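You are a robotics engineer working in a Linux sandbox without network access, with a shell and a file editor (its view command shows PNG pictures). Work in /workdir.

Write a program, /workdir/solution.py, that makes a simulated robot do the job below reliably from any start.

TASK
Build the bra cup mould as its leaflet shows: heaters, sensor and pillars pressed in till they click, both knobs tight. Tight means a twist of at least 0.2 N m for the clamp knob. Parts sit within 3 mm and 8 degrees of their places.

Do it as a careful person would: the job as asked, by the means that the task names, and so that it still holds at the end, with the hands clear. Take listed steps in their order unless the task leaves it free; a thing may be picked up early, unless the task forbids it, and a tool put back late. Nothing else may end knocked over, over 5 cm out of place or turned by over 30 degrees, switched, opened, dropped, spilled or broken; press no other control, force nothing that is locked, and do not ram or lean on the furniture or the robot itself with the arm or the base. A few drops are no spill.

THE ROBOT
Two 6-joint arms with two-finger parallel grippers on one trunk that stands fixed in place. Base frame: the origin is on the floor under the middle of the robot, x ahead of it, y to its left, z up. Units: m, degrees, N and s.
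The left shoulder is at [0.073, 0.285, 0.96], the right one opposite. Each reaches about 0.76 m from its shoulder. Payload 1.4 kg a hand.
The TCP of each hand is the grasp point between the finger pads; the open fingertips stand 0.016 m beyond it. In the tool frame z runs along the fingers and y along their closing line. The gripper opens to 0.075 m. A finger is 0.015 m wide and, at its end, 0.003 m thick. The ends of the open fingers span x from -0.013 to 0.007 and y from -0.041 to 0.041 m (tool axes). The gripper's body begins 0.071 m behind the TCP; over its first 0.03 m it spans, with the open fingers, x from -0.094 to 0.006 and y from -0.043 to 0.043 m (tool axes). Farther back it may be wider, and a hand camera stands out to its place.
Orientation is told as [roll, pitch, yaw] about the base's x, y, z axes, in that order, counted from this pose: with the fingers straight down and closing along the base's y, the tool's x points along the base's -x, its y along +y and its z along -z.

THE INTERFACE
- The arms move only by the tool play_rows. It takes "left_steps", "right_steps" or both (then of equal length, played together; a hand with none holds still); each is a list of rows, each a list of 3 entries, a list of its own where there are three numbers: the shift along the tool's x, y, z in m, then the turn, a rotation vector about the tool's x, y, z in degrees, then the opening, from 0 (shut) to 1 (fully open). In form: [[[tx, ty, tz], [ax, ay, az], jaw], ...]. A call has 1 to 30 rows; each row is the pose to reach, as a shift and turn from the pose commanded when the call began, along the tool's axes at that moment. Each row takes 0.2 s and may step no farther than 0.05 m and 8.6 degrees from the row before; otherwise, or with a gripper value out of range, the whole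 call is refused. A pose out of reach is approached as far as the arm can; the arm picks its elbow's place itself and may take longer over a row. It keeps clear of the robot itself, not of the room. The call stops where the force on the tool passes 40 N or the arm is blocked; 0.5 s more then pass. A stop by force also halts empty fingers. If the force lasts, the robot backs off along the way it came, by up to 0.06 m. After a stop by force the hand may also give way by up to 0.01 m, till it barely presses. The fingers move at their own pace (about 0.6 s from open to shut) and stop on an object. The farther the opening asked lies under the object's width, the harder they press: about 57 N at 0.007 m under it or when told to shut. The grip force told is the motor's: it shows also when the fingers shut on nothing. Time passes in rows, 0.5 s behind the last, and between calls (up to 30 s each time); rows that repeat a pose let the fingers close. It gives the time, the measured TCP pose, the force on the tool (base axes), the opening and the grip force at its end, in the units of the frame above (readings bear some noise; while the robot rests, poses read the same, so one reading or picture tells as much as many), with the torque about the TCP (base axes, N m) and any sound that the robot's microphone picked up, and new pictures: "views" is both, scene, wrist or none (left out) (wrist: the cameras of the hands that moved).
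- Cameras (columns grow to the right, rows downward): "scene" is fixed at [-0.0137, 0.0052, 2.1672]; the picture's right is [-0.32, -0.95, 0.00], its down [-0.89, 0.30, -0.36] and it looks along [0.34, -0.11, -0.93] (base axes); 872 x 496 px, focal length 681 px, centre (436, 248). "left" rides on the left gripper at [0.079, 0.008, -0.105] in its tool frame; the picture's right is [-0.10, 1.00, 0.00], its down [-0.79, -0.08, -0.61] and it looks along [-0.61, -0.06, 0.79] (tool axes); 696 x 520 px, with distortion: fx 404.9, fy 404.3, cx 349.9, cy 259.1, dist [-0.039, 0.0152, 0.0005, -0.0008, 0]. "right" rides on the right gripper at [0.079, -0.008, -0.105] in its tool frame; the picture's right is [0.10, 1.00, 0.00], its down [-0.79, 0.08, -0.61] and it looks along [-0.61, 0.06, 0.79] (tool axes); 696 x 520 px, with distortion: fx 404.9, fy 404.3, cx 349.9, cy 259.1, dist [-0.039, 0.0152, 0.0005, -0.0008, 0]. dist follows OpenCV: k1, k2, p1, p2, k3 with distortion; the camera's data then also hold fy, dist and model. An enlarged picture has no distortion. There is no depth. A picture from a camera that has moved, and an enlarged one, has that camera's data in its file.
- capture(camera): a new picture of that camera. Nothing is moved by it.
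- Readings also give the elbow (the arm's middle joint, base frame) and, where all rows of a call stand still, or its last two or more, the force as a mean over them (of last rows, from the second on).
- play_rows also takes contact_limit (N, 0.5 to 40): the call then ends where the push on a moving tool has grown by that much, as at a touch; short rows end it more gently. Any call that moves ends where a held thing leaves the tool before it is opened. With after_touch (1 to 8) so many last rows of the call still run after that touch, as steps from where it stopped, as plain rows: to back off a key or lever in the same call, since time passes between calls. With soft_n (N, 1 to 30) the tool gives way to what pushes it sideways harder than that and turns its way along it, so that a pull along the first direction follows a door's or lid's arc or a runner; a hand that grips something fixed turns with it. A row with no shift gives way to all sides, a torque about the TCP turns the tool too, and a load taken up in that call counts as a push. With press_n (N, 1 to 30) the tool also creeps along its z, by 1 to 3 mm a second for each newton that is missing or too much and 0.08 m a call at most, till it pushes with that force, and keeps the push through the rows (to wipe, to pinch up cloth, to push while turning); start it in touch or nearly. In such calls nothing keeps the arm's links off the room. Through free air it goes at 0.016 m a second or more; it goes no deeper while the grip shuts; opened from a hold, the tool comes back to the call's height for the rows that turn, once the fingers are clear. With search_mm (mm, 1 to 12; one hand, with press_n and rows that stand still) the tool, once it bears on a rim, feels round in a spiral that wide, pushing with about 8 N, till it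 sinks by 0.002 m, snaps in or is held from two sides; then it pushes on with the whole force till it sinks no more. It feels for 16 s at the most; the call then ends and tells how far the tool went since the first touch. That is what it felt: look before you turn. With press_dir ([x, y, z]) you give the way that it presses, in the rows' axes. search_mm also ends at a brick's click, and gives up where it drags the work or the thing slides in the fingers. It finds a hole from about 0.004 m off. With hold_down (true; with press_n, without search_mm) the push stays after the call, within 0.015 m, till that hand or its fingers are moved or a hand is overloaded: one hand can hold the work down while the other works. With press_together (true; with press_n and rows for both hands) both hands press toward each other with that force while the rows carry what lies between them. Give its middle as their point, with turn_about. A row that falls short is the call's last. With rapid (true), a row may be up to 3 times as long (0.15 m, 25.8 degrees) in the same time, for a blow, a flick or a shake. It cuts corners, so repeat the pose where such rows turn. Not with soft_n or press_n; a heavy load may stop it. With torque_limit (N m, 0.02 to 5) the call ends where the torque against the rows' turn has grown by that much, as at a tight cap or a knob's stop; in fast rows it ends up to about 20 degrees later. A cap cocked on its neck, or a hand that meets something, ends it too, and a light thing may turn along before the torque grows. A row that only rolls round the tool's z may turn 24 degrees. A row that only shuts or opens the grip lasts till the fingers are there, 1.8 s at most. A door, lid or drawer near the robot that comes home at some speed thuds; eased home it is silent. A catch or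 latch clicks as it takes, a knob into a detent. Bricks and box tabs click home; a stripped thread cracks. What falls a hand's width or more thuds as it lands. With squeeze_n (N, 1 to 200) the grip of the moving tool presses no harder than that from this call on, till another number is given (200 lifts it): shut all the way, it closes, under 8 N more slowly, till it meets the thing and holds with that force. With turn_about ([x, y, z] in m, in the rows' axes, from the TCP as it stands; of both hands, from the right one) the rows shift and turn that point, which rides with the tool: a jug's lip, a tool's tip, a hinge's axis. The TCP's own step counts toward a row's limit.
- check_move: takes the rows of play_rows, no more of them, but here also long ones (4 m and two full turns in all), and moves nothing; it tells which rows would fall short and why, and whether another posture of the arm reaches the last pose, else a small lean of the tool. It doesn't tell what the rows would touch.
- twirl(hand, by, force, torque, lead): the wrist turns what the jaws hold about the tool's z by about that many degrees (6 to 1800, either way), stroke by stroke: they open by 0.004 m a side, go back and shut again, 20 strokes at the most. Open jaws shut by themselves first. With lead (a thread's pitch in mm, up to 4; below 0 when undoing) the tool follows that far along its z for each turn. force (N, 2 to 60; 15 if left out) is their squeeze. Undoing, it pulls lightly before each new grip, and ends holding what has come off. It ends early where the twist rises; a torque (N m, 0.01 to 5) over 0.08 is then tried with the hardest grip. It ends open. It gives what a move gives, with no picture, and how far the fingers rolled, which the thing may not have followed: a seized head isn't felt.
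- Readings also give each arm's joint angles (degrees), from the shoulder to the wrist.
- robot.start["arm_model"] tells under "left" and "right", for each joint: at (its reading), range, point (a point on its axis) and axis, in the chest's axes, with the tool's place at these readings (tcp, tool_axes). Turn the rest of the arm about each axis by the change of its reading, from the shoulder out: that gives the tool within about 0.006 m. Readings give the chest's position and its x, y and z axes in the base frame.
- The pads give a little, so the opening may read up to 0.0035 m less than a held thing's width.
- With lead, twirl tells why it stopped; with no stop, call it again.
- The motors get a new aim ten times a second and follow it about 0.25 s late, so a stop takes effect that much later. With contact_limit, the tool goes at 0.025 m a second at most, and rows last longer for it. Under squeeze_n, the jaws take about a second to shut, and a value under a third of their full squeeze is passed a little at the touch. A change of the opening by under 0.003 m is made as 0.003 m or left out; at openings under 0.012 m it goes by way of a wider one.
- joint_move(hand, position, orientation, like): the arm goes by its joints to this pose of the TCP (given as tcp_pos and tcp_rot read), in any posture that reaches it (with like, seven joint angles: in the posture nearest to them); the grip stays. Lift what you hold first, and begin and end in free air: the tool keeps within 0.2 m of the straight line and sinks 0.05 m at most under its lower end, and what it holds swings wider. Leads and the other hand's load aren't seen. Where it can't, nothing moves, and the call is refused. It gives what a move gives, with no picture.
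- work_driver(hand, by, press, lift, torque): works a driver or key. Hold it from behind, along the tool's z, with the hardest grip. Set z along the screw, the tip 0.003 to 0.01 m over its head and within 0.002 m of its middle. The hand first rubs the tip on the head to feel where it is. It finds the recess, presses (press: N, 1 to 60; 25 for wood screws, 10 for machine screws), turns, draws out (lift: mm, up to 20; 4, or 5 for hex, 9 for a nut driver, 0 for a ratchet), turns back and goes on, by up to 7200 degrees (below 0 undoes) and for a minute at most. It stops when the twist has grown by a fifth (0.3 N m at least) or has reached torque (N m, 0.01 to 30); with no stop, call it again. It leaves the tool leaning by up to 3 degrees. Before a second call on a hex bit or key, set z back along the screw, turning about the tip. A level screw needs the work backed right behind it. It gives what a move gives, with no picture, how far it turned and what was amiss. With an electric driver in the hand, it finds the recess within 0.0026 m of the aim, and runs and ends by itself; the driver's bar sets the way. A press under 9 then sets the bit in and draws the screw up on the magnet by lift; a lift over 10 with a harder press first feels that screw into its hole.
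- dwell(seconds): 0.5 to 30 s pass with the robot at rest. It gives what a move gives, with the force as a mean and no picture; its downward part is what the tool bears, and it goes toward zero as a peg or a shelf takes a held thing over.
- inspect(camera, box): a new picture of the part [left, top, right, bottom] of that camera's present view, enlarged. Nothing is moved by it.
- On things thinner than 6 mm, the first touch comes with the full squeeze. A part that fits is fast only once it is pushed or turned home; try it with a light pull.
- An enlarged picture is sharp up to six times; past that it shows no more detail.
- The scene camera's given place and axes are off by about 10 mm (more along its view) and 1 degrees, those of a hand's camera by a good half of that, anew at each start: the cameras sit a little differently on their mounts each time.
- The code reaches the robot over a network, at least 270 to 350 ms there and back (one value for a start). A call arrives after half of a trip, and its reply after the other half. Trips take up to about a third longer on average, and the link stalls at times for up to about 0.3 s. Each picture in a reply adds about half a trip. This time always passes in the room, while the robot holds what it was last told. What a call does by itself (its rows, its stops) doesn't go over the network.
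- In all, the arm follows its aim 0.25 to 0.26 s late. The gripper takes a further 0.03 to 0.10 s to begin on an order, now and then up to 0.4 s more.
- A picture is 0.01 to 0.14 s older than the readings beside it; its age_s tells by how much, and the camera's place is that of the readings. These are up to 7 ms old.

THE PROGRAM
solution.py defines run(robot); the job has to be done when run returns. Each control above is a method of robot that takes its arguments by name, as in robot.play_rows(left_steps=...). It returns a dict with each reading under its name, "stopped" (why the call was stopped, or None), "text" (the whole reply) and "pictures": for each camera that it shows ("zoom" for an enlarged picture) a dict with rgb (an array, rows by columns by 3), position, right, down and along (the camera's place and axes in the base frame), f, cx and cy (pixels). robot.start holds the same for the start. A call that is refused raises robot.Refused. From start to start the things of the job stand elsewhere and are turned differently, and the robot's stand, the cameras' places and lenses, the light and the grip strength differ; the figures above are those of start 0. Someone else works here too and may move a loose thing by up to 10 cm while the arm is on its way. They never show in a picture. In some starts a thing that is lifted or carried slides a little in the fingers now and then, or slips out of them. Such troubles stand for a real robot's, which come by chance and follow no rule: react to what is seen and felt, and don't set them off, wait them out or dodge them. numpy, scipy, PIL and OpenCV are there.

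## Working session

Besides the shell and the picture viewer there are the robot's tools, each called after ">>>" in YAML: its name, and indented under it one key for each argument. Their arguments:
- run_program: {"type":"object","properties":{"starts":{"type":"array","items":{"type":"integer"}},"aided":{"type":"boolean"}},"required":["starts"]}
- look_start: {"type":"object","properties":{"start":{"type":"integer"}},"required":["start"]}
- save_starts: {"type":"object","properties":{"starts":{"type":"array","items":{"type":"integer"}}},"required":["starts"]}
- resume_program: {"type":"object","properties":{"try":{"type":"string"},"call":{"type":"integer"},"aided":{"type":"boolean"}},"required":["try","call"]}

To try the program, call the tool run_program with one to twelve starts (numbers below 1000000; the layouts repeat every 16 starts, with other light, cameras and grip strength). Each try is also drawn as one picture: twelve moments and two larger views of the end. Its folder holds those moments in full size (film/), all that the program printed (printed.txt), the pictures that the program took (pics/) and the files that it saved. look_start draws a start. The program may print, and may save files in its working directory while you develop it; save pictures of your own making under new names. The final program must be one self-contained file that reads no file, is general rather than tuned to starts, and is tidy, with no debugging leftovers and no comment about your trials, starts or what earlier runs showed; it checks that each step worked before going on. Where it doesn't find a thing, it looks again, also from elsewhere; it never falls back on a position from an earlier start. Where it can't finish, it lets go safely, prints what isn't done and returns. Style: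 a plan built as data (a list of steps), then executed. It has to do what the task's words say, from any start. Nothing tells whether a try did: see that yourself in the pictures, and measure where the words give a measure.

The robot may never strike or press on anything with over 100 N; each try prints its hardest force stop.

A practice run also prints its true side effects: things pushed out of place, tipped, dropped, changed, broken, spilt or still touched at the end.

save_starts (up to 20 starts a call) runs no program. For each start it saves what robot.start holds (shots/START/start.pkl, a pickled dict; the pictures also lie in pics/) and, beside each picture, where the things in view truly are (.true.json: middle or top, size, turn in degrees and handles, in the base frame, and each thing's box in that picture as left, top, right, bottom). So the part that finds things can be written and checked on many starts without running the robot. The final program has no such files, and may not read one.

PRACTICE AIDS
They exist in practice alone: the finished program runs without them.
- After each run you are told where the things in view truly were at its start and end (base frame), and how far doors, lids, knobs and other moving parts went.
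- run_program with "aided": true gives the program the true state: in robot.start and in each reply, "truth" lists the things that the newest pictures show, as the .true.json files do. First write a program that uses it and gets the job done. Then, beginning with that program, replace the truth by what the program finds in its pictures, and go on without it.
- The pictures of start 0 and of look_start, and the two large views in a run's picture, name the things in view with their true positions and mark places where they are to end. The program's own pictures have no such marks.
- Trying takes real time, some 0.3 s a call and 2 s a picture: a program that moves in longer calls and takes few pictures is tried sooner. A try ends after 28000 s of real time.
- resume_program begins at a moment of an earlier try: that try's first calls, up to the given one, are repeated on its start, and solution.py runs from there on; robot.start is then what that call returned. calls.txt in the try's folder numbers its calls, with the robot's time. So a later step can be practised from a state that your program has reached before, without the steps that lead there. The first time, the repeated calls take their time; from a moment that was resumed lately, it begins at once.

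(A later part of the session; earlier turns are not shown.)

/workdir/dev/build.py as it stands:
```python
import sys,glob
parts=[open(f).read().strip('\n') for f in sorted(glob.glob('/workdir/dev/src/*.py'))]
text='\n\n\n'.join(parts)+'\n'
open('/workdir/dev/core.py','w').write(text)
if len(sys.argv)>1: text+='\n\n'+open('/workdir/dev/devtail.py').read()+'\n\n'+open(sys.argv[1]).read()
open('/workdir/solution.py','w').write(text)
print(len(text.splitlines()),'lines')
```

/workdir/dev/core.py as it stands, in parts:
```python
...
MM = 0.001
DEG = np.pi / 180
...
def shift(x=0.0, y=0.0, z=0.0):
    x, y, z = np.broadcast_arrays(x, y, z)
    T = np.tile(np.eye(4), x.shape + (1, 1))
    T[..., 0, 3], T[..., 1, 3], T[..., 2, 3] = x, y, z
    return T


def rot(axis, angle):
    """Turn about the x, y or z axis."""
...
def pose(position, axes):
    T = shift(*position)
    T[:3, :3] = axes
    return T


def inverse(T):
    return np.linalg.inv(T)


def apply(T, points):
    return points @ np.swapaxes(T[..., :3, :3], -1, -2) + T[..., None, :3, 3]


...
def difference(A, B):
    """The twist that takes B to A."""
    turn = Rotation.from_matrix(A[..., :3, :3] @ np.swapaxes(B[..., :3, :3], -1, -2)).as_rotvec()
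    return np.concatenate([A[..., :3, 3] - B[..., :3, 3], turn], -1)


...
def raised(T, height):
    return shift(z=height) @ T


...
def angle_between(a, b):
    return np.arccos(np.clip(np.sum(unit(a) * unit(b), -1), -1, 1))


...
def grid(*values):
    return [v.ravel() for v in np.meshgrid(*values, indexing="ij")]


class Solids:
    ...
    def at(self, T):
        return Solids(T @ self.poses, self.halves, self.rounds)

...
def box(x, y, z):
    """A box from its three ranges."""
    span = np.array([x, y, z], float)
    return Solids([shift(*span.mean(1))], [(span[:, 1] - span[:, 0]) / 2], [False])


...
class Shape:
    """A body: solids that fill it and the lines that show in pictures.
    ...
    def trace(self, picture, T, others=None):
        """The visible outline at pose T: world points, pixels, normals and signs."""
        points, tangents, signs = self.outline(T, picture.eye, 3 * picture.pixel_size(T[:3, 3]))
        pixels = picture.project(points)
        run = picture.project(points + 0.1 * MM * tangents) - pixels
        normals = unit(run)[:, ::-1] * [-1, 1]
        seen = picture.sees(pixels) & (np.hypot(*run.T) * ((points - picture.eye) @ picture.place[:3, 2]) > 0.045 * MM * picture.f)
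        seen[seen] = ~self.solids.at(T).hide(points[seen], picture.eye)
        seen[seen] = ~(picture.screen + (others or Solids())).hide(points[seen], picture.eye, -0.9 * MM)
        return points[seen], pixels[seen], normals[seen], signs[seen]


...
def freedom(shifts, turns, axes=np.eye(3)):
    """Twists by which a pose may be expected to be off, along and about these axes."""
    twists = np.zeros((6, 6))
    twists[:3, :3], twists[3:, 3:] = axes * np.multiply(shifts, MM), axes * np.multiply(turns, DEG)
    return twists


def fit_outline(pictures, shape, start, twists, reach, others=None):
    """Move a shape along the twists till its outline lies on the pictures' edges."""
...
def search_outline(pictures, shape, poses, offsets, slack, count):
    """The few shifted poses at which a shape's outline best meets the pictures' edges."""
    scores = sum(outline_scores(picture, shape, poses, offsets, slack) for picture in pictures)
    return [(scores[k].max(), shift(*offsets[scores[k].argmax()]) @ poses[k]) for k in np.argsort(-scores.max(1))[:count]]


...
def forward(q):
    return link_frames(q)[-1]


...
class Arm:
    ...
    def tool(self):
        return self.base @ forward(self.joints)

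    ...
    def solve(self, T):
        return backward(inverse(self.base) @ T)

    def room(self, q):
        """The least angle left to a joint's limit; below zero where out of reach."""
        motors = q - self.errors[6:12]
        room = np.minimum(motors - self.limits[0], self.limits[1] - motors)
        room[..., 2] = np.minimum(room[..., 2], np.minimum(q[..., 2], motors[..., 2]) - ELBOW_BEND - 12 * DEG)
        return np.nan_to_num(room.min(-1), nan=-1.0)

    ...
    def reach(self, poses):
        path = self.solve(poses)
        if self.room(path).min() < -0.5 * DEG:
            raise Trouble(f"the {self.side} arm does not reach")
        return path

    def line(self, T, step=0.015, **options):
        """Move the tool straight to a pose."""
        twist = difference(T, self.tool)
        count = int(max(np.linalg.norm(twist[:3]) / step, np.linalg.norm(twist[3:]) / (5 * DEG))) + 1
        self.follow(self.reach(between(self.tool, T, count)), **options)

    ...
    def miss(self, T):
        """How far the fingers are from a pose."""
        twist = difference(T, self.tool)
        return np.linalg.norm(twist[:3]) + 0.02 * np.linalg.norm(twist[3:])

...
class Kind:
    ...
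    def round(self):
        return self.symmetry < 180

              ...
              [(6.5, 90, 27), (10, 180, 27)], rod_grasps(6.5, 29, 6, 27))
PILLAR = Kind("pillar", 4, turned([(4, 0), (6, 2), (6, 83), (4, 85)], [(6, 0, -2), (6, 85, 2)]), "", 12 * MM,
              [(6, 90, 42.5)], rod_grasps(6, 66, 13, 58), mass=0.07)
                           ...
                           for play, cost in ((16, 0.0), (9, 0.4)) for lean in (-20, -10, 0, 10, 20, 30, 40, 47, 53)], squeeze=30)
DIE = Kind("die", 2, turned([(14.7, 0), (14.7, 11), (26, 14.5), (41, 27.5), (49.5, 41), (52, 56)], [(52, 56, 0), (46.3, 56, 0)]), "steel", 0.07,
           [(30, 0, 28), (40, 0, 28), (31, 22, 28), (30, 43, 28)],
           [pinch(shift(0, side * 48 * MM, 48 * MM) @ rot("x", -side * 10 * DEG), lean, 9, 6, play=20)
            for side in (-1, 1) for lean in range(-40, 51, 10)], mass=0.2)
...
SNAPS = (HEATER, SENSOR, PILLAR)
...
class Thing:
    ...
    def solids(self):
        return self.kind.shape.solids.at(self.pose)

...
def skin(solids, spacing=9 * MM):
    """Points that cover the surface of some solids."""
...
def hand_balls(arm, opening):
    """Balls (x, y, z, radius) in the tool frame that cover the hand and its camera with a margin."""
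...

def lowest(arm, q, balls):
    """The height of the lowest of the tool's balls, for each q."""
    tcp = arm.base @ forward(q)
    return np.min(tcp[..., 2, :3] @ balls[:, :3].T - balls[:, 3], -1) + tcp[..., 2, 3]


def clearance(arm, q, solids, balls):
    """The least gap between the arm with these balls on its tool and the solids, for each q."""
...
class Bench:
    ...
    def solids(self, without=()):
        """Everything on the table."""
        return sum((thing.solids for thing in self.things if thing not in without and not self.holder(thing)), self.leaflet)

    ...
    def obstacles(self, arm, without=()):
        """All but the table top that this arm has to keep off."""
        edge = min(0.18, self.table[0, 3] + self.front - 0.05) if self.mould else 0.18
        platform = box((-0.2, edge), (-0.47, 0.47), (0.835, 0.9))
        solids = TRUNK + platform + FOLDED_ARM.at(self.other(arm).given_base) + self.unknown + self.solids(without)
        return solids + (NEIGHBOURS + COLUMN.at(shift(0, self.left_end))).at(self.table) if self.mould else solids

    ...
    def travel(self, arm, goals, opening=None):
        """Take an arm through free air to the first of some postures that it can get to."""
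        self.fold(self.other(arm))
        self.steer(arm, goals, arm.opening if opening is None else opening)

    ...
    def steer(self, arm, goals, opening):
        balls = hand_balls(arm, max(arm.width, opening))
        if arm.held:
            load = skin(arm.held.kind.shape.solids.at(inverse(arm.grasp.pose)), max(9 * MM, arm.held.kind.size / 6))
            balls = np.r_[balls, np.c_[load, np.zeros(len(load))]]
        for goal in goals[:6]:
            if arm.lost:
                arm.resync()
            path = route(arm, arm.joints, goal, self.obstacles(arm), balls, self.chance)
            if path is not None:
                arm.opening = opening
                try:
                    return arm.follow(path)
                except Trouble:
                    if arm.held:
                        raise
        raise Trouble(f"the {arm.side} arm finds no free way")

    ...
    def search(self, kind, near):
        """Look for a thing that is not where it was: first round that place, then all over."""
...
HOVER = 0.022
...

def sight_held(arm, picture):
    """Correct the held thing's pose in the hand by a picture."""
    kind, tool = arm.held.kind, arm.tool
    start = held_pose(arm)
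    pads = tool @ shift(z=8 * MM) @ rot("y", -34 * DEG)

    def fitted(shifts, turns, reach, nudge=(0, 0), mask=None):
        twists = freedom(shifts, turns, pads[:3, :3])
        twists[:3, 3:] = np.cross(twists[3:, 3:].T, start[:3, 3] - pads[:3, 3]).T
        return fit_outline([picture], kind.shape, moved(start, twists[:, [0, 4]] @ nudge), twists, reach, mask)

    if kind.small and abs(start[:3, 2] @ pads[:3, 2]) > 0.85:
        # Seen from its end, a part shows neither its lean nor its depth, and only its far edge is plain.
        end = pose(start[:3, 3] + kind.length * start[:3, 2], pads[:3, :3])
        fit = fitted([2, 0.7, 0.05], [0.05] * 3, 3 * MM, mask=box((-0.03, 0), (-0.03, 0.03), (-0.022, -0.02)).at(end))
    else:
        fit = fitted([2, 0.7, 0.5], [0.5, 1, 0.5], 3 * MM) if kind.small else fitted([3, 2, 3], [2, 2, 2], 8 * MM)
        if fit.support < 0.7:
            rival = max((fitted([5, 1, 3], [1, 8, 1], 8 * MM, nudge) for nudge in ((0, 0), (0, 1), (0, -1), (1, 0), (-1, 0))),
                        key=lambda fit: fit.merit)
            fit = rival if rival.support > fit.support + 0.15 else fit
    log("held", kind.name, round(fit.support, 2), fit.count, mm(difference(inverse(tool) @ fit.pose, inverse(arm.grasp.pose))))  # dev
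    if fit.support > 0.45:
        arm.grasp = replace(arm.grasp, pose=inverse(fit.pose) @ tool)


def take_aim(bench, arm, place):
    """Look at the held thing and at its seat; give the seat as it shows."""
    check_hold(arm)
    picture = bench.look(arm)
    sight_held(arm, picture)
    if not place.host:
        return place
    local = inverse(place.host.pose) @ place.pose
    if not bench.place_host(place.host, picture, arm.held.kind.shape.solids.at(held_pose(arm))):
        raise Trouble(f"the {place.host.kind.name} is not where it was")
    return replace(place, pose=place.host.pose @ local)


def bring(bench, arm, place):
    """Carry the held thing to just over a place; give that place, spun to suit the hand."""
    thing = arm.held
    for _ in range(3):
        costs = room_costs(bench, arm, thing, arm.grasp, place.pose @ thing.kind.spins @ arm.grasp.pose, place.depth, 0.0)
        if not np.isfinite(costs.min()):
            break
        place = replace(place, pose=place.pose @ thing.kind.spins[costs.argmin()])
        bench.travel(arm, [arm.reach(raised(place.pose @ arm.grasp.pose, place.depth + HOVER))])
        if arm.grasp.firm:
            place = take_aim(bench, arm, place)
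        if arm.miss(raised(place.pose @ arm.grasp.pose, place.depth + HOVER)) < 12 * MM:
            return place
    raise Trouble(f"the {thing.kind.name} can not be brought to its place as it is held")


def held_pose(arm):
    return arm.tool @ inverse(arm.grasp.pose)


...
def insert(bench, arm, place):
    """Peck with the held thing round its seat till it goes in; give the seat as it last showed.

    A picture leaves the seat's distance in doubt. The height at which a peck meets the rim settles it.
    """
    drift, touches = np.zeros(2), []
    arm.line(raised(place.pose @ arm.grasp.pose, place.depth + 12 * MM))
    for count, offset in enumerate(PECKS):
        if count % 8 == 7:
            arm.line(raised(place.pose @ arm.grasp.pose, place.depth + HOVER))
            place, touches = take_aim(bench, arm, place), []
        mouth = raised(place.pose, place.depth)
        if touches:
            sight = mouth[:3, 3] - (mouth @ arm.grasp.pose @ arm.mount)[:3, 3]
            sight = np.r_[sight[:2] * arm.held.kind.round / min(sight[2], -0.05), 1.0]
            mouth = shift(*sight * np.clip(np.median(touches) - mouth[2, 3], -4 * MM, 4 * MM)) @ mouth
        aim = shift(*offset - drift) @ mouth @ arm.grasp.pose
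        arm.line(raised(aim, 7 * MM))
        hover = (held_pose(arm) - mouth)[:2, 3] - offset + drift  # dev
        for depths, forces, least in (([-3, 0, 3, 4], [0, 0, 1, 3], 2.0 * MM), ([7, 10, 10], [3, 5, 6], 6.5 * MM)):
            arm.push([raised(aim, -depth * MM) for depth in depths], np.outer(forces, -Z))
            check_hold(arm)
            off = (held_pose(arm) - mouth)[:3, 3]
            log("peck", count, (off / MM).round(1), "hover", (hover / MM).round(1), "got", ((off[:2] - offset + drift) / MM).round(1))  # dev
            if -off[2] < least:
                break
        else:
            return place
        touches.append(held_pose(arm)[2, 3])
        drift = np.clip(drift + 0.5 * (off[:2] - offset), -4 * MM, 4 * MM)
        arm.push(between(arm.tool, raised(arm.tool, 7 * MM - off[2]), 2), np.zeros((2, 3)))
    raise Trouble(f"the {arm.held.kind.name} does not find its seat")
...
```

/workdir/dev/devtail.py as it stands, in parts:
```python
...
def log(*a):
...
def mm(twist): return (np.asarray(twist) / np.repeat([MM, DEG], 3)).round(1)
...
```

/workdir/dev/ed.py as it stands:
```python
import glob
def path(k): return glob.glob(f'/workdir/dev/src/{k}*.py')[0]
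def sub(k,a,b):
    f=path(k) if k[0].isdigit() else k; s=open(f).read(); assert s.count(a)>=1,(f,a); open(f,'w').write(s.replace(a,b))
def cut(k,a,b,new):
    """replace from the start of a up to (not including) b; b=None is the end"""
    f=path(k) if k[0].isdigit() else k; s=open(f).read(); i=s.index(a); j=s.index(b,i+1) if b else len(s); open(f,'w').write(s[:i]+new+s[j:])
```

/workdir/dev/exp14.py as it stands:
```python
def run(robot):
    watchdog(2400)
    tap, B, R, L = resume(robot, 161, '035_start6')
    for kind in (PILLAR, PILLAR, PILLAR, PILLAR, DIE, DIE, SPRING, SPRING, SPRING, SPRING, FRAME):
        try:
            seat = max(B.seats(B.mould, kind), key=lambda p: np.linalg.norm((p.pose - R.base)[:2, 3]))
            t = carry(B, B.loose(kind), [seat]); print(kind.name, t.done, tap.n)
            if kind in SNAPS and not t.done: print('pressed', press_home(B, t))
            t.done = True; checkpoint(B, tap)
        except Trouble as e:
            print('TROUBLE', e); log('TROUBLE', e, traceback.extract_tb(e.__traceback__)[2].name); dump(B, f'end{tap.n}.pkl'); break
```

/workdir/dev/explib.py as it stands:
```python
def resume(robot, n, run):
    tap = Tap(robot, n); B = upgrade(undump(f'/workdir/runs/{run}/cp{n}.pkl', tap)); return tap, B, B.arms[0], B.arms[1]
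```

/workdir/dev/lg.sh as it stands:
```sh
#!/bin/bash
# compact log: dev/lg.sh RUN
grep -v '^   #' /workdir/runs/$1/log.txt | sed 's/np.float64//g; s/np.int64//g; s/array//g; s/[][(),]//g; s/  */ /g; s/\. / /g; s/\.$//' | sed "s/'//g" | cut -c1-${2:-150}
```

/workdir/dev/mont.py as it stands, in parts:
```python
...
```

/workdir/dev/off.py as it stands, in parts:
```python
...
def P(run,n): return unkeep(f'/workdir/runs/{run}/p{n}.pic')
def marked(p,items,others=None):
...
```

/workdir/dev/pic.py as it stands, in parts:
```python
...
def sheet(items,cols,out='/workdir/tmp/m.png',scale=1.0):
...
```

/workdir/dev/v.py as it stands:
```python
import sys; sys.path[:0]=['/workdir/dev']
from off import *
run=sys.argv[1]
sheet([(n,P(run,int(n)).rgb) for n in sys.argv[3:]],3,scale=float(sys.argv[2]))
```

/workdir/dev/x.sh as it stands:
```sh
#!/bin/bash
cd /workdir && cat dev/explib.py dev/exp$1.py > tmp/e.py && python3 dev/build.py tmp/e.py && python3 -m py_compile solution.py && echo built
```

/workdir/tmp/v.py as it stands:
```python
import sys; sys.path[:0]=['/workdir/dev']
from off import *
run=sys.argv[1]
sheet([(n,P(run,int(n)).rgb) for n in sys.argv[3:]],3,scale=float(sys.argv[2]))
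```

View /workdir/tmp/m.png

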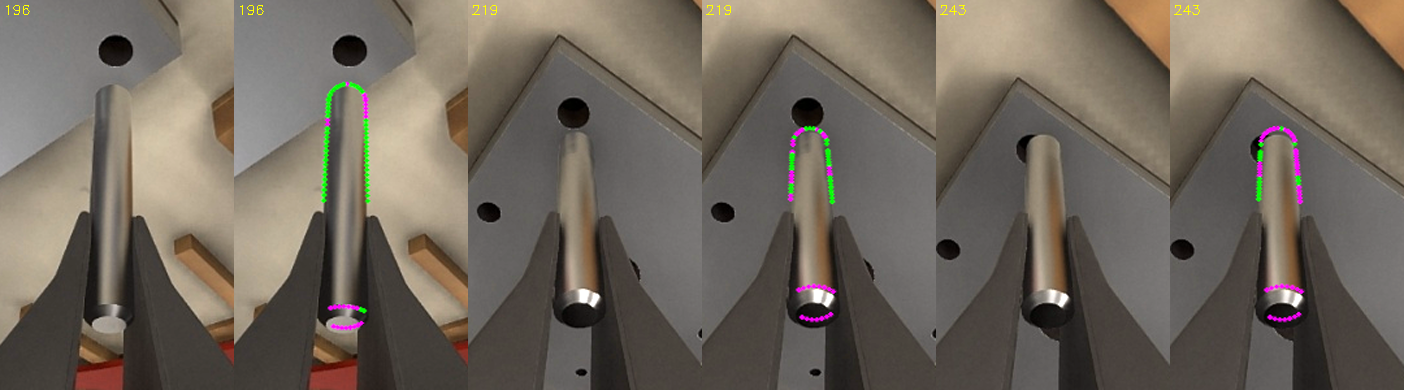

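```bash
cd /workdir; python3 - <<'E'
import sys; sys.path[:0]=['dev']
from ed import *
sub('20','> 0.045 * MM * picture.f','> 0.032 * MM * picture.f')
sub('40','[(6, 0, -2), (6, 85, 2)]','[(6, 0, -2), (6, 83, 0), (4, 85, 0)]')
sub('60','''        balls = hand_balls(arm, max(arm.width, opening))
        if arm.held:
            load = skin(arm.held.kind.shape.solids.at(inverse(arm.grasp.pose)), max(9 * MM, arm.held.kind.size / 6))
            balls = np.r_[balls, np.c_[load, np.zeros(len(load))]]
''','''        balls = laden_balls(arm, max(arm.width, opening))
''')
sub('50','def lowest(','''def laden_balls(arm, opening):
    """The hand's balls with those of the thing that it holds."""
    if not arm.held:
        return hand_balls(arm, opening)
    load = skin(arm.held.kind.shape.solids.at(inverse(arm.grasp.pose)), max(9 * MM, arm.held.kind.size / 6))
    return np.r_[hand_balls(arm, opening), np.c_[load, np.zeros(len(load))]]


def lowest(''')
sub('80','fit = rival if rival.support > fit.support + 0.15 else fit','fit = rival if rival.support > max(fit.support + 0.15, 0.6) else fit')
sub('80','def take_aim(','''def lookout(bench, arm, place):
    """A posture over a place; a pin is held a little aside there, so that it does not hide its hole."""
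    over = raised(place.pose @ arm.grasp.pose, place.depth + HOVER)
    if place.host and arm.held.kind in SNAPS:
        q = arm.solve(over @ shift(y=np.array([-0.014, 0.014])))
        q = q[arm.room(q) > DEG]
        gaps = clearance(arm, q, bench.obstacles(arm), laden_balls(arm, arm.width))
        if np.any(gaps > 5 * MM):
            return q[gaps.argmax()]
    return arm.reach(over)


def take_aim(''')
sub('80','''        bench.travel(arm, [arm.reach(raised(place.pose @ arm.grasp.pose, place.depth + HOVER))])
''','''        bench.travel(arm, [lookout(bench, arm, place)])
''')
sub('80','''        if arm.miss(raised(place.pose @ arm.grasp.pose, place.depth + HOVER)) < 12 * MM:''','''        if arm.miss(raised(place.pose @ arm.grasp.pose, place.depth + HOVER)) < 22 * MM:''')
sub('80','''            arm.line(raised(place.pose @ arm.grasp.pose, place.depth + HOVER))
            place, touches = take_aim(bench, arm, place), []
''','''            arm.line(arm.base @ forward(lookout(bench, arm, place)))
            place, touches = take_aim(bench, arm, place), []
''')
sub('80','''    arm.line(raised(place.pose @ arm.grasp.pose, place.depth + 12 * MM))
    for count, offset''','''    for count, offset''')
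sub('80','''        mouth = raised(place.pose, place.depth)
        if touches:
''','''        mouth = raised(place.pose, place.depth)
        if not touches:
            arm.line(raised(mouth, 14 * MM) @ arm.grasp.pose)
        else:
''')
sub('80','''        hover = (held_pose(arm) - mouth)[:2, 3] - offset + drift  # dev
''','')
sub('80','''"hover", (hover / MM).round(1), "got", ((off[:2] - offset + drift) / MM).round(1))''','''"drift", (drift / MM).round(1))''')
E
sed -i "s/161, '035_start6'/207, '039_start6'/; s/for kind in (PILLAR, PILLAR, PILLAR, PILLAR,/for kind in (PILLAR, PILLAR,/" dev/exp14.py; dev/x.sh 14
```

```text
1983 lines
built
```

>>> resume_program:
  try: "039_start6"
  call: 207
  aided: true

```text
start 6: the program ran to its end; ended at 768 s after 161 calls; force stops 0; side effects: cm die0 is still touched; picture: runs/040_start6/film.png
truly, at the start (base frame, m): die spring middle [0.336, -0.289, 0.763], turned 168.0 degrees; die spring middle [0.269, -0.31, 0.763], turned -16.0 degrees; die spring middle [0.282, 0.018, 0.763], turned 12.0 degrees; die spring middle [0.483, -0.552, 0.763], turned 78.0 degrees; cup die middle [0.324, 0.423, 0.77], turned 8.0 degrees; cup die middle [0.324, 0.188, 0.78], turned -83.0 degrees; clamp frame middle [0.566, 0.376, 0.766], turned -17.0 degrees; guide pillar middle [0.495, -0.238, 0.787], turned -97.0 degrees; guide pillar middle [0.489, -0.288, 0.787], turned -97.0 degrees; guide pillar middle [0.482, -0.337, 0.787], turned -97.0 degrees; guide pillar middle [0.476, -0.387, 0.787], turned -97.0 degrees; heater cartridge middle [0.241, -0.254, 0.748], turned 41.0 degrees; heater cartridge middle [0.648, -0.284, 0.748], turned 3.0 degrees; heater cartridge middle [0.283, -0.047,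 0.748], turned -167.0 degrees; heater cartridge middle [0.315, -0.108, 0.748], turned 149.0 degrees; heat sensor middle [0.588, -0.283, 0.746], turned -47.0 degrees
truly, at the end (base frame, m): die spring middle [0.336, -0.289, 0.763], turned 168.0 degrees; die spring middle [0.269, -0.31, 0.763], turned -16.0 degrees; die spring middle [0.282, 0.018, 0.763], turned 12.0 degrees; die spring middle [0.483, -0.552, 0.763], turned 78.0 degrees; cup die middle [0.441, -0.098, 0.79], turned -59.0 degrees; cup die middle [0.439, 0.029, 0.778], turned -124.0 degrees; clamp frame middle [0.566, 0.376, 0.766], turned -17.0 degrees; guide pillar middle [0.378, 0.087, 0.788], turned -106.0 degrees; guide pillar middle [0.378, -0.157, 0.788], turned 105.0 degrees; guide pillar middle [0.502, -0.157, 0.788], turned 120.0 degrees; heater cartridge middle [0.241, -0.254, 0.748], turned 41.0 degrees; heater cartridge middle [0.648, -0.284, 0.748], turned 3.0 degrees; heater cartridge middle [0.315, -0.108, 0.748], turned 149.0 degrees; heat sensor middle [0.588, -0.283, 0.746], turned -47.0 degrees; clamp knob middle [0.261, -0.119, 0.747], turned -101.0 degrees; mould bolster middle [0.44, -0.035, 0.784], turned -90.0 degrees
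pillar True 227
pillar True 249
die False 272
TROUBLE the die does not find its seat
```

```bash
cd /workdir; dev/lg.sh 040_start6 130 | grep -v '^plan pil\|^host rack\|^recheck pil'
```

```text
seize pillar right miss 0.3 0.5 0.7 0.4 0 -0.2 tilt 0
held pillar 0.69 82 1.5 0.1 0.2 0 1.2 -0 
host plate 0.86 293 -0.8 -0.4 0.6 -0.3 -0.1 0.2
peck 0 0.3 1.5 -9.9 drift 0 0
peck 0 0.8 -0 -18.3 drift 0 0
put pillar height -2.2 heard snap
CHECKPOINT 227
seize pillar right miss 1.2 -0.4 0.7 0.2 -0 -0 tilt 0
held pillar 0.97 82 1.5 0 0.4 0.1 0.8 -0 
host plate 0.89 354 1.5 0.7 -0.4 0.2 -0.1 -0.1
peck 0 -0.6 0.9 -8.9 drift 0 0
peck 0 -0.5 -0.3 -16.7 drift 0 0
press 12 None 377.8 -160.8 812.5
press 18 None 378.4 -162 812.5
press 23 snap None 378.5 -163.3 811.2
put pillar height -1.8 heard snap
CHECKPOINT 249
plan die 2.6 4 0l4:0.1 1l4:0.1
recheck die 0.9 0.91 192 1 0.3 0.4 -0.5 -1.2 -0 
recheck die 0.77 0.72 193 0 0.1 -1 -0.2 0.2 2.2
seize die left miss -0.5 -0.6 0.9 0.1 0.2 0.1 tilt 10
held die 0.68 165 -2.6 0.2 -0.5 -0.4 4.1 0.2
host plate 0.8 272 -1.5 0.4 0.4 -0.1 0.2 -0.1
peck 0 -0.8 0.7 -8.2 drift 0 0
peck 0 0.3 1.5 -11.9 drift 0 0
put die height -1.8 heard 
CHECKPOINT 272
plan die 4.7 40 0l1:0.3 1l1:1.9
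recheck die 0.96 0.96 204 0.4 -1 0.3 -0.4 -0.2 -0.4
recheck die 0.77 0.94 171 0.2 0.4 -1.5 0.5 -0.2 0.2
seize die left miss -0.2 -1.2 0 0.3 0 -0.3 tilt 9
held die 0.24 145 -4.1 3.9 3.6 -1.9 0 -0.5
host plate 0.63 286 0.3 2.1 -0 0.4 -0.3 0.3
peck 0 0.3 -1 1.7 drift 0 0
peck 1 -1 -1.5 -1.2 drift 0.2 -0.5
peck 2 -1 2.6 -3.2 drift -0.3 -1.2
peck 2 -2.4 2.3 -4.1 drift -0.3 -1.2
peck 3 2.9 0.7 -1.7 drift -1.5 -0.1
peck 4 -0 3.3 -0.7 drift -0.4 0.3
peck 5 -0.5 -2.8 2.7 drift -0.1 1.6
peck 6 -0.5 1.9 -1.1 drift -0.5 0.7
held die 0.19 146 -2.4 -0.8 -2.2 0.6 -0.6 1.2
host plate 0.66 275 0.1 -1 -1.4 0 -0.1 -0.1
peck 7 1.1 -1.1 2.5 drift -1 1.2
peck 8 2.4 -1.4 0.2 drift 0.1 0.7
peck 9 -1.9 -1.4 -1.5 drift 0.8 0.4
peck 10 -2.4 -2.4 -0.4 drift 0 -1
peck 11 -0.7 2.4 -1.9 drift -0.8 -1.5
peck 12 -0.8 -0.1 -0.6 drift -2 -0.6
peck 13 0.3 -0.6 0.7 drift -1.5 -1 
peck 14 -0.5 0.9 -0.3 drift -1.8 -0.4
held die 0.22 145 -2.2 0.2 0.2 0.3 -0.1 0.7
host plate 0.69 266 -0.1 0.8 0.6 0.1 0 0 
peck 15 -2.2 -0.7 0.3 drift -2.3 -1 
peck 16 6.3 1.3 2.4 drift -2.5 -0.8
peck 17 -1.6 2.3 -1.4 drift -0.4 0.1
peck 18 -3.5 0.6 -0.2 drift -0.5 0.2
peck 19 2.3 0.4 1.7 drift -2.1 1.8
peck 20 -0.4 0.5 0.1 drift -2 1.1
peck 21 1.7 -0.4 1 drift -0.8 1.3
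peck 22 1.2 1.2 0.9 drift -0.9 2.2
held die 0.21 144 -0.2 -0.3 -1 0.1 0.2 0.4
host plate 0.6 289 -0.2 -0.1 -1 0 0 0.1
peck 23 -4.4 -2.9 0.9 drift -0.3 1.2
TROUBLE the die does not find its seat put
```

```bash
cd /workdir; cat > dev/held.py <<'E'
import sys; sys.path[:0]=['/workdir/dev']
from off import *
run=sys.argv[1]; L=open(f'/workdir/runs/{run}/log.txt').readlines()
ns=[int(l.split()[0][1:]) for l,m in zip(L,L[1:]) if m.startswith(sys.argv[2])]
print(ns); k=[int(v) for v in sys.argv[4:]] or range(len(ns))
sheet([(str(ns[i]),P(run,ns[i]).rgb) for i in k],3,scale=float(sys.argv[3]))
E
python3 dev/held.py 040_start6 'held die' 0.66 0 1 2; grep -A12 'seize die' runs/040_start6/log.txt | cut -c1-140 | tail -13
```

```text
[264, 285, 310, 337, 364]
seize die left miss [-0.2 -1.2  0.   0.3  0.  -0.3] tilt 9
   #280 t642.9 play_rows l n1 p[0.2766, 0.4241, 0.797] F[-1.0, -0.7, -0.1] w0.0081 g54.3 
   #281 t645.3 play_rows l n8 p[0.2768, 0.4243, 0.8394] F[-0.3, 0.3, -2.7] w0.0081 g54.0 
   #282 t655.7 play_rows l n30 p[0.3492, 0.2782, 0.9487] F[-2.2, 0.1, -2.6] w0.0081 g53.6 
   #283 t662.5 play_rows l n29 p[0.4016, -0.0651, 0.8479] F[-1.9, 5.1, -2.1] w0.0081 g53.6 
   #284 t663.5 play_rows l n1 p[0.4022, -0.0663, 0.8358] F[-0.2, 0.3, -1.2] w0.0081 g53.8 
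   #285 capture {'camera': 'left'}
held die 0.24 145 [-4.1  3.9  3.6 -1.9  0.  -0.5]
host plate 0.63 286 [ 0.3  2.1 -0.   0.4 -0.3  0.3]
   #286 t665.1 play_rows l n1 p[0.401, -0.0651, 0.8272] F[-0.6, 2.0, -0.9] w0.0081 g54.3 
   #287 t666.1 play_rows l n1 p[0.4039, -0.0651, 0.8194] F[1.4, -2.4, -1.4] w0.0081 g54.1 
   #288 t667.7 play_rows l n4 p[0.4006, -0.0659, 0.8106] F[0.5, -1.4, 2.2] w0.0081 g54.4 
peck 0 [ 0.3 -1.   1.7] drift [0. 0.]
```

View /workdir/tmp/m.png

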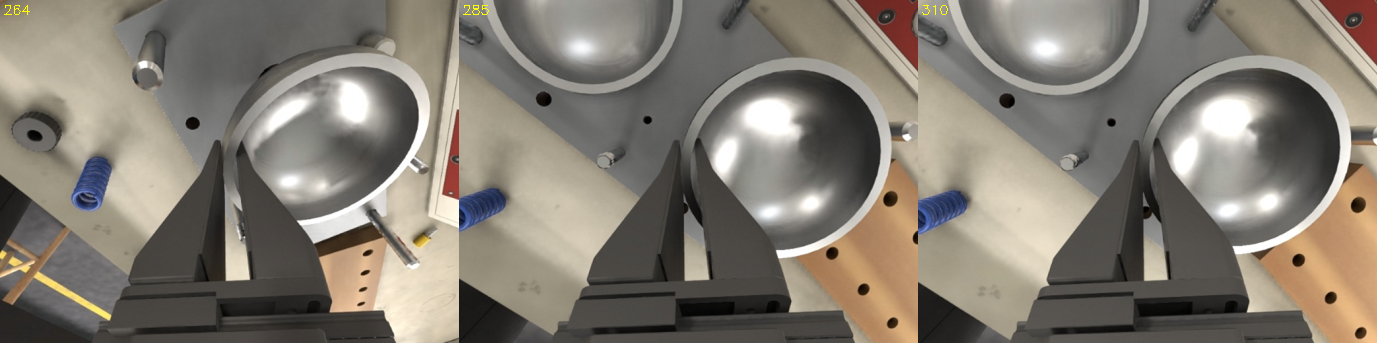

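```bash
cd /workdir; cat > tmp/a.py <<'E'
import sys,time; sys.path[:0]=['/workdir/dev']
from off import *
run='040_start6'; B=load(run,glob.glob(f'/workdir/runs/{run}/end*')[0].split('/')[-1]); A=B.arms[1]; ims=[]
rng=np.random.default_rng(0)
for n,g in ((264,4),(285,1),(310,1),(364,1)):
    p=P(run,n); tool=p.place@inverse(A.mount); start=tool@inverse(DIE.grasps[g].pose); pads=tool@shift(z=8*MM)
    t0=time.time()
    poses=[pads@rot('x',a)@rot('y',b)@rot('z',c)@inverse(pads)@start for a,b,c in zip(*grid(np.arange(-18,19,6)*DEG,np.arange(-30,31,6)*DEG,np.arange(-18,19,6)*DEG))]
    offs=np.stack(grid(np.arange(-6,7,3)*MM,[0],np.arange(-6,7,3)*MM),1)@tool[:3,:3].T
    gs=search_outline([p],DIE.shape,poses,offs,2.5*MM,6)
    fits=[fit_outline([p],DIE.shape,T,freedom([3,3,3],[3,3,3]),4*MM) for s,T in gs]
    f=max(fits,key=lambda f:f.support)
    print(n,[round(x.support,2) for x in fits],mm(difference(inverse(tool)@f.pose,inverse(tool)@start)),'tilt',angle_between(f.pose[:3,2],Z)/DEG,time.time()-t0)
    ims.append((str(n),marked(p,[(DIE.shape,f.pose)])))
sheet(ims[:2],2,scale=.8)
E
python3 tmp/a.py
```

```text
264 [np.float64(0.69), np.float64(0.69), np.float64(0.49), np.float64(0.68), np.float64(0.71), np.float64(0.69)] [-2.3  0.2 -1.4  0.1  1.8 12.3] tilt 3.875884159315985 0.36806535720825195
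285 [np.float64(0.67), np.float64(0.68), np.float64(0.73), np.float64(0.63), np.float64(0.59), np.float64(0.67)] [  1.4   5.9  -1.5 -13.    8.9  10.8] tilt 12.577533545525952 0.33412694931030273
310 [np.float64(0.71), np.float64(0.73), np.float64(0.72), np.float64(0.74), np.float64(0.71), np.float64(0.71)] [  2.5   7.3   1.  -13.4  10.1  11. ] tilt 14.429525836100835 0.33722567558288574
364 [np.float64(0.71), np.float64(0.69), np.float64(0.69), np.float64(0.7), np.float64(0.74), np.float64(0.67)] [10.1  8.1  4.9 -8.2 17.9 -1.8] tilt 20.39498903576359 0.34267568588256836
```

View /workdir/tmp/m.png

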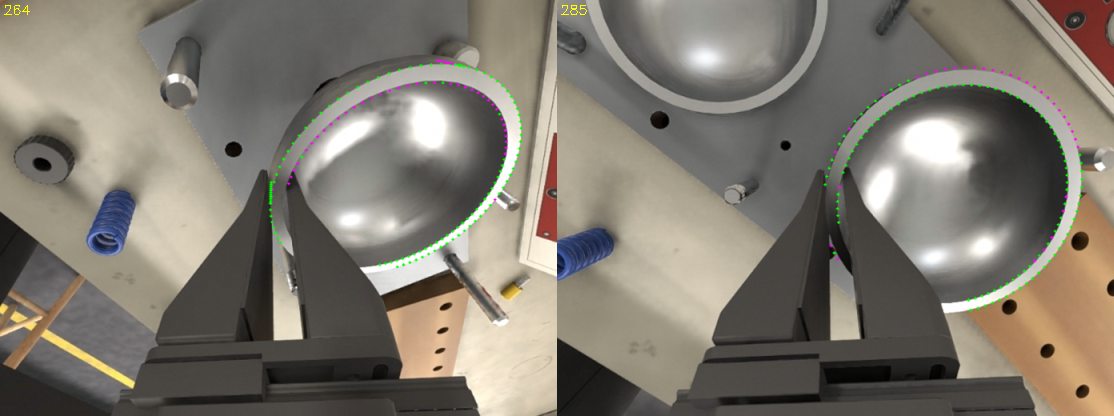

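```bash
cd /workdir; grep -A1 'seize die' runs/040_start6/log.txt | cut -c1-140 | head -2; cat > tmp/a.py <<'E'
import sys,time; sys.path[:0]=['/workdir/dev']
from off import *
run='040_start6'; B=load(run,glob.glob(f'/workdir/runs/{run}/end*')[0].split('/')[-1]); A=B.arms[1]; ims=[]
for n,g in ((264,4),(285,1),(310,1),(364,1)):
    p=P(run,n); tool=p.place@inverse(A.mount); start=tool@inverse(DIE.grasps[g].pose); pads=tool@shift(z=8*MM)
    poses=[pads@rot('x',a)@rot('y',b)@rot('z',c)@inverse(pads)@start for a,b,c in zip(*grid(np.arange(-18,19,6)*DEG,np.arange(-30,31,6)*DEG,np.arange(-18,19,6)*DEG))]
    offs=np.stack(grid(np.arange(-6,7,3)*MM,[0],np.arange(-6,7,3)*MM),1)@tool[:3,:3].T
    gs=search_outline([p],DIE.shape,poses,offs,2.5*MM,3)
    for ri in (46.3,46.7,47,47.3,47.6):
        sh=Shape(DIE.shape.solids,[np.multiply((0,0,56,r,0,0),MM) for r in (52,ri)])
        f=max([fit_outline([p],sh,T,freedom([3,3,3],[3,3,3]),4*MM) for s,T in gs],key=lambda f:f.support)
        print(n,ri,round(f.support,2),mm(difference(inverse(tool)@f.pose,inverse(tool)@start)),'tilt',round(angle_between(f.pose[:3,2],Z)/DEG,1),'pads',(apply(inverse(f.pose),pads[None,:3,3])/MM).round(1))
E
python3 tmp/a.py
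```

```text
seize die left miss [-0.5 -0.6  0.9  0.1  0.2  0.1] tilt 10
   #261 t604.4 play_rows l n1 p[0.2749, 0.1717, 0.8027] F[-1.2, -0.3, 4.1] w0.0081 g54.5 
264 46.3 0.68 [-2.2  0.2 -1.4 -0.2  3.   5.5] tilt 3.9 pads [[ -0.3 -47.7  45.7]]
264 46.7 0.96 [-2.1  0.3 -1.2 -0.4  4.1 -0.3] tilt 4.0 pads [[ -5.1 -47.5  45.9]]
264 47 0.88 [-1.9  0.1 -1.2 -0.3  4.3 -0.3] tilt 4.2 pads [[ -5.2 -47.4  45.8]]
264 47.3 0.58 [-1.5 -0.2 -1.6 -0.   4.8 -0.2] tilt 4.6 pads [[ -5.  -47.3  45.3]]
264 47.6 0.46 [-1.2 -0.4 -1.8  0.2  5.2 -0.2] tilt 5.0 pads [[ -5.  -47.2  44.9]]
285 46.3 0.73 [  1.4   5.9  -1.5 -13.    8.9  10.8] tilt 12.6 pads [[  3.9 -47.8  49.4]]
285 46.7 0.99 [ -0.3   7.4   0.  -11.7   8.9   5.6] tilt 12.7 pads [[ -0.8 -48.8  52.2]]
285 47 1.0 [ -0.3   7.6   0.3 -11.9   9.3   5.5] tilt 13.1 pads [[ -1.  -48.8  52.6]]
285 47.3 0.64 [ -0.4   8.5   1.  -12.9   9.8   5.1] tilt 14.1 pads [[ -1.3 -48.8  54.1]]
285 47.6 0.47 [  0.6   7.9   1.  -11.4  11.1   4.5] tilt 14.4 pads [[ -2.6 -49.1  52.7]]
310 46.3 0.73 [  2.6   7.2   1.  -10.6  11.    4.8] tilt 14.5 pads [[ -0.7 -48.9  51.3]]
310 46.7 1.0 [  2.6   7.8   1.5 -13.4  11.    9.2] tilt 15.4 pads [[  3.3 -48.6  52.5]]
310 47 0.99 [  2.8   7.7   1.6 -13.4  11.4   9.3] tilt 15.8 pads [[  3.1 -48.6  52.5]]
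310 47.3 0.61 [  3.1   8.1   2.1 -11.6  12.8   4.6] tilt 16.6 pads [[ -1.5 -48.9  53. ]]
310 47.6 0.49 [ 2.7  7.1  1.2 -7.6 12.7 -1.2] tilt 15.1 pads [[ -7.2 -48.7  51.2]]
364 46.3 0.71 [ 10.1   8.1   4.9 -10.6  17.2   4. ] tilt 20.4 pads [[  0.8 -48.9  53.1]]
364 46.7 0.97 [ 10.1   8.6   5.4 -13.5  17.1  10. ] tilt 21.1 pads [[  6.  -48.4  54. ]]
364 47 0.91 [ 10.4   8.7   5.5 -11.4  18.4   3.9] tilt 21.8 pads [[  0.2 -48.7  54.2]]
364 47.3 0.57 [ 11.2   8.7   5.5 -11.6  19.5   3.9] tilt 22.8 pads [[ -0.  -48.5  54.2]]
364 47.6 0.41 [ 12.2   8.2   5.1 -11.5  20.5   4.1] tilt 23.8 pads [[ -0.1 -48.1  53.4]]
```

```bash
cd /workdir; python3 - <<'E'
import sys; sys.path[:0]=['dev']
from ed import *
sub('40','(46.3, 56, 0)','(46.8, 56, 0)')
sub('40','lean, 9, 6, play=20)','lean, 10, 7, max(0, -lean) / 30, play=20)')
cut('80','def sight_held','def lookout','''def sight_held(arm, picture):
    """Correct the held thing's pose in the hand by a picture; where it has slid, seek it farther off."""
    kind, tool, start = arm.held.kind, arm.tool, held_pose(arm)
    pads = tool @ shift(z=8 * MM) @ rot("y", -34 * DEG)

    def fitted(T, shifts, turns, mask=None):
        twists = freedom(shifts, turns, pads[:3, :3])
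        twists[:3, 3:] = np.cross(twists[3:, 3:].T, T[:3, 3] - pads[:3, 3]).T
        return fit_outline([picture], kind.shape, T, twists, (3 if kind.small else 6) * MM, mask)

    if kind.small and abs(start[:3, 2] @ pads[:3, 2]) > 0.85:
        # Seen from its end, a part shows neither its lean nor its depth, and only its far edge is plain.
        end = pose(start[:3, 3] + kind.length * start[:3, 2], pads[:3, :3])
        fit = fitted(start, [2, 0.7, 0.05], [0.05] * 3, box((-0.03, 0), (-0.03, 0.03), (-0.022, -0.02)).at(end))
    else:
        slack = ([2, 0.7, 0.5], [0.5, 1, 0.5]) if kind.small else ([3, 2, 3], [3, 3, 3])
        fit = fitted(start, *slack)
        if fit.support < 0.65:
            rolls = np.arange(-18, 19, 6) if kind is DIE else [0]
            x, y, z = np.multiply(grid(rolls, np.arange(-30, 31, 5 if kind is DIE else 3), rolls), DEG)
            poses = pads @ rot("x", x) @ rot("y", y) @ rot("z", z) @ inverse(pads) @ start
            offsets = np.stack(grid(np.arange(-8, 9, 2), [0], np.arange(-8, 9, 4)), 1) * MM @ pads[:3, :3].T
            rival = max((fitted(T, *slack) for _, T in search_outline([picture], kind.shape, poses, offsets, 2 * MM, 5)),
                        key=lambda fit: fit.merit)
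            fit = rival if rival.support > max(fit.support + 0.15, 0.6) and rival.merit > fit.merit else fit
    log("held", kind.name, round(fit.support, 2), fit.count, mm(difference(inverse(tool) @ fit.pose, inverse(arm.grasp.pose))))  # dev
    if fit.support > 0.45:
        arm.grasp = replace(arm.grasp, pose=inverse(fit.pose) @ tool)


''')
E
sed -i "s/207, '039_start6'/272, '040_start6'/; s/for kind in (PILLAR, PILLAR, DIE, DIE,/for kind in (DIE,/" dev/exp14.py; dev/x.sh 14
```

```text
1987 lines
built
```

>>> resume_program:
  try: "040_start6"
  call: 272
  aided: true

```text
start 6: the program ran to its end; ended at 664 s after 13 calls; force stops 0; side effects: cm die0 is still touched; picture: runs/041_start6/film.png
truly, at the start (base frame, m): die spring middle [0.336, -0.289, 0.763], turned 168.0 degrees; die spring middle [0.269, -0.31, 0.763], turned -16.0 degrees; die spring middle [0.282, 0.018, 0.763], turned 12.0 degrees; die spring middle [0.483, -0.552, 0.763], turned 78.0 degrees; cup die middle [0.324, 0.423, 0.77], turned 8.0 degrees; cup die middle [0.324, 0.188, 0.78], turned -83.0 degrees; clamp frame middle [0.566, 0.376, 0.766], turned -17.0 degrees; guide pillar middle [0.495, -0.238, 0.787], turned -97.0 degrees; guide pillar middle [0.489, -0.288, 0.787], turned -97.0 degrees; guide pillar middle [0.482, -0.337, 0.787], turned -97.0 degrees; guide pillar middle [0.476, -0.387, 0.787], turned -97.0 degrees; heater cartridge middle [0.241, -0.254, 0.748], turned 41.0 degrees; heater cartridge middle [0.648, -0.284, 0.748], turned 3.0 degrees; heater cartridge middle [0.283, -0.047, 0.748], turned -167.0 degrees; heater cartridge middle [0.315, -0.108, 0.748], turned 149.0 degrees; heat sensor middle [0.588, -0.283, 0.746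], turned -47.0 degrees
truly, at the end (base frame, m): die spring middle [0.336, -0.289, 0.763], turned 168.0 degrees; die spring middle [0.269, -0.31, 0.763], turned -16.0 degrees; die spring middle [0.282, 0.018, 0.763], turned 12.0 degrees; die spring middle [0.483, -0.552, 0.763], turned 78.0 degrees; cup die middle [0.438, -0.102, 0.813], turned -61.0 degrees; cup die middle [0.439, 0.029, 0.778], turned -124.0 degrees; clamp frame middle [0.566, 0.376, 0.766], turned -17.0 degrees; guide pillar middle [0.378, 0.087, 0.788], turned -106.0 degrees; guide pillar middle [0.378, -0.157, 0.788], turned 104.0 degrees; guide pillar middle [0.555, -0.117, 0.746], turned 42.0 degrees; heater cartridge middle [0.241, -0.254, 0.748], turned 41.0 degrees; heater cartridge middle [0.648, -0.284, 0.748], turned 3.0 degrees; heater cartridge middle [0.315, -0.108, 0.748], turned 149.0 degrees; heat sensor middle [0.588, -0.283, 0.746], turned -47.0 degrees; clamp knob middle [0.261, -0.119, 0.747], turned -101.0 degrees; mould bolster middle [0.44, -0.035, 0.784], turned -90.0 degrees
TROUBLE the left arm does not reach
```

```bash
cd /workdir; dev/lg.sh 041_start6 130 | grep -v '^plan pil\|^host rack\|^recheck pil'
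```

```text
plan die 6.0 40 0l1:0.3 1l1:2.1
recheck die 0.98 0.98 204 -0 0.7 -0.6 -0.2 -0 0 
recheck die 0.92 1.0 168 -0.7 -0.4 -0.1 -0.1 0.1 -0.7
seize die left miss 1.3 -0.8 -0.7 -0.2 0 -0.1 tilt 10
held die 0.99 139 -0.2 4.1 1.7 -11.8 7.4 11.9
host plate 0.64 304 -0.3 0.7 -1.4 0.3 -0.3 -0.1
TROUBLE the left arm does not reach put
```

```bash
cd /workdir; cut -c1-170 runs/041_start6/log.txt | grep '^   #'; ls runs/041_start6/film; python3 dev/v.py 041_start6 0.66 $(grep capture runs/041_start6/log.txt | sed 's/ *#//; s/ .*//'); grep -A14 'CHECKPOINT 207\|^held pillar 0.69' runs/040_start6/log.txt | cut -c1-150
```

```text
   #273 t628.7 play_rows l n21 p[0.3295, 0.3842, 0.9174] F[0.9, -0.7, 0.6] w0.0745 g0.0 
   #274 t629.8 play_rows l n2 p[0.3148, 0.4016, 0.9178] F[1.9, -0.4, -0.3] w0.0745 g0.0 
   #275 capture {'camera': 'left'}
   #276 t637.1 play_rows l n26 p[0.2776, 0.4369, 0.8535] F[-1.0, -0.4, -0.4] w0.027 g0.1 
   #277 capture {'camera': 'left'}
   #278 t639.5 play_rows l n3 p[0.2796, 0.4307, 0.8235] F[1.0, 1.7, 0.8] w0.027 g0.0 
   #279 t641.3 play_rows l n5 p[0.2783, 0.4281, 0.7989] F[0.0, 0.6, 1.4] w0.027 g0.0 
   #280 t642.5 play_rows l n1 p[0.2775, 0.4271, 0.798] F[-0.4, 0.5, 0.8] w0.0081 g54.2 
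   #281 t644.9 play_rows l n8 p[0.278, 0.4278, 0.8413] F[0.1, -0.3, -2.6] w0.0081 g53.8 
   #282 t656.0 play_rows l n30 p[0.3491, 0.2807, 0.9484] F[-0.4, 0.0, -2.6] w0.0081 g54.1 
   #283 t662.5 play_rows l n29 p[0.4015, -0.0632, 0.8483] F[0.1, 0.9, -1.7] w0.0081 g53.8 
   #284 t663.5 play_rows l n1 p[0.4016, -0.0649, 0.8363] F[-1.4, 2.9, -0.9] w0.0081 g53.6 
   #285 capture {'camera': 'left'}
00_503s.png
01_532s.png
02_532s.png
03_560s.png
04_560s.png
05_593s.png
06_593s.png
07_629s.png
08_629s.png
09_663s.png
10_663s.png
11_664s.png
held pillar 0.69 82 [ 1.5  0.1  0.2  0.   1.2 -0. ]
host plate 0.86 293 [-0.8 -0.4  0.6 -0.3 -0.1  0.2]
   #220 t534.1 play_rows r n2 p[0.5001, -0.1574, 0.847] F[-3.7, -1.5, -1.3] w0.0108 g53.7 
   #221 t535.1 play_rows r n1 p[0.5005, -0.1562, 0.8381] F[-0.4, -0.8, -0.5] w0.0108 g54.0 
   #222 t536.7 play_rows r n4 p[0.4997, -0.1579, 0.8212] F[0.4, 0.1, -0.3] w0.0108 g53.8 
peck 0 [ 0.3  1.5 -9.9] drift [0. 0.]
   #223 t538.1 play_rows r n3 p[0.4993, -0.1566, 0.8124] F[0.9, 1.3, 5.4] w0.0108 g54.1 heard: snap
peck 0 [  0.8  -0.  -18.3] drift [0. 0.]
   #224 t539.3 play_rows r n2 p[0.5003, -0.1566, 0.8128] F[-0.2, -0.9, 3.3] w0.0108 g54.0 
put pillar height -2.2 heard snap
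   #225 t540.3 play_rows r n1 p[0.5003, -0.1569, 0.8136] F[1.0, 0.5, 0.3] w0.0108 g53.7 
   #226 t541.5 play_rows r n1 p[0.5002, -0.1572, 0.8135] F[-1.2, -1.0, -0.9] w0.0278 g0.1 
   #227 t543.7 play_rows r n7 p[0.5011, -0.1608, 0.8686] F[-1.2, -0.8, -1.4] w0.0278 g0.0 
CHECKPOINT 227
plan pillar 2.6 2 0r2:0.0 1r2:0.0
```

View /workdir/tmp/m.png

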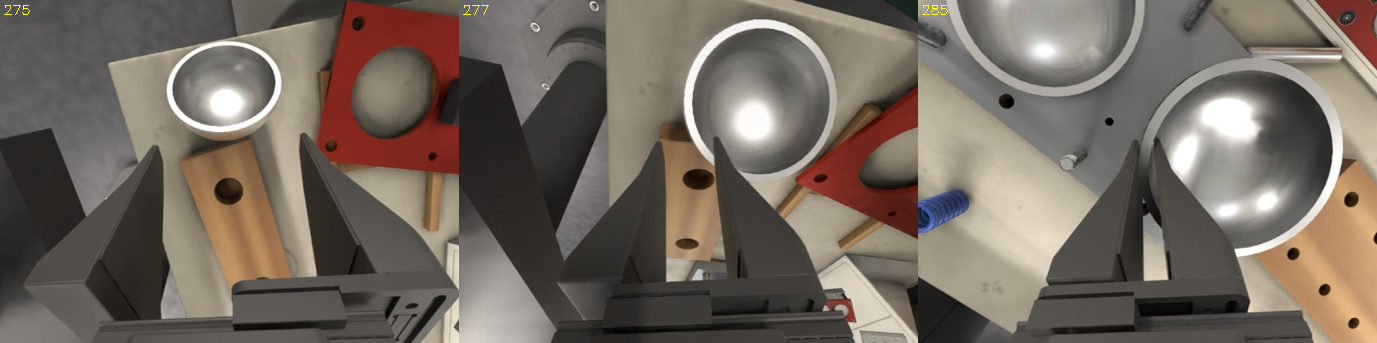

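```bash
cd /workdir; python3 dev/mont.py 2 0.75 runs/041_start6/film/07* runs/041_start6/film/09* ; python3 -c "
from PIL import Image; print(Image.open('tmp/m.png').size)"; cat runs/041_start6/printed.txt; tail -3 runs/041_start6/calls.txt | cut -c1-200; ls runs/041_start6/pics | tail
```

```text
(960, 300)
TROUBLE the left arm does not reach
283 662.5 s play_rows
284 663.5 s play_rows
285 663.8 s capture
325_left.json
325_left.png
327_left.json
327_left.png
336_left.json
336_left.png
```

View /workdir/tmp/m.png

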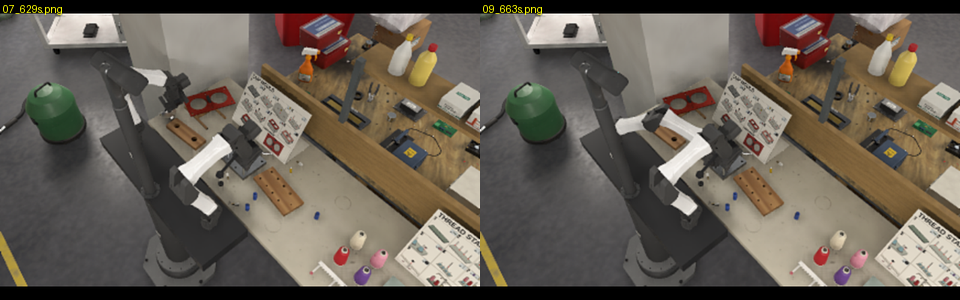

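```bash
cd /workdir; python3 - <<'E'
import cv2,glob,numpy as np
fs=sorted(glob.glob('runs/041_start6/film/*'))
ims=[cv2.imread(fs[k]) for k in (3,5,7,9)]; print(ims[0].shape)
H,W=ims[0].shape[:2]
cv2.imwrite('tmp/m.png',np.hstack([cv2.resize(i[int(.36*H):int(.66*H),int(.44*W):int(.66*W)],None,fx=2.4,fy=2.4,interpolation=cv2.INTER_CUBIC) for i in ims]))
E
```

```text
(400, 640, 3)
```

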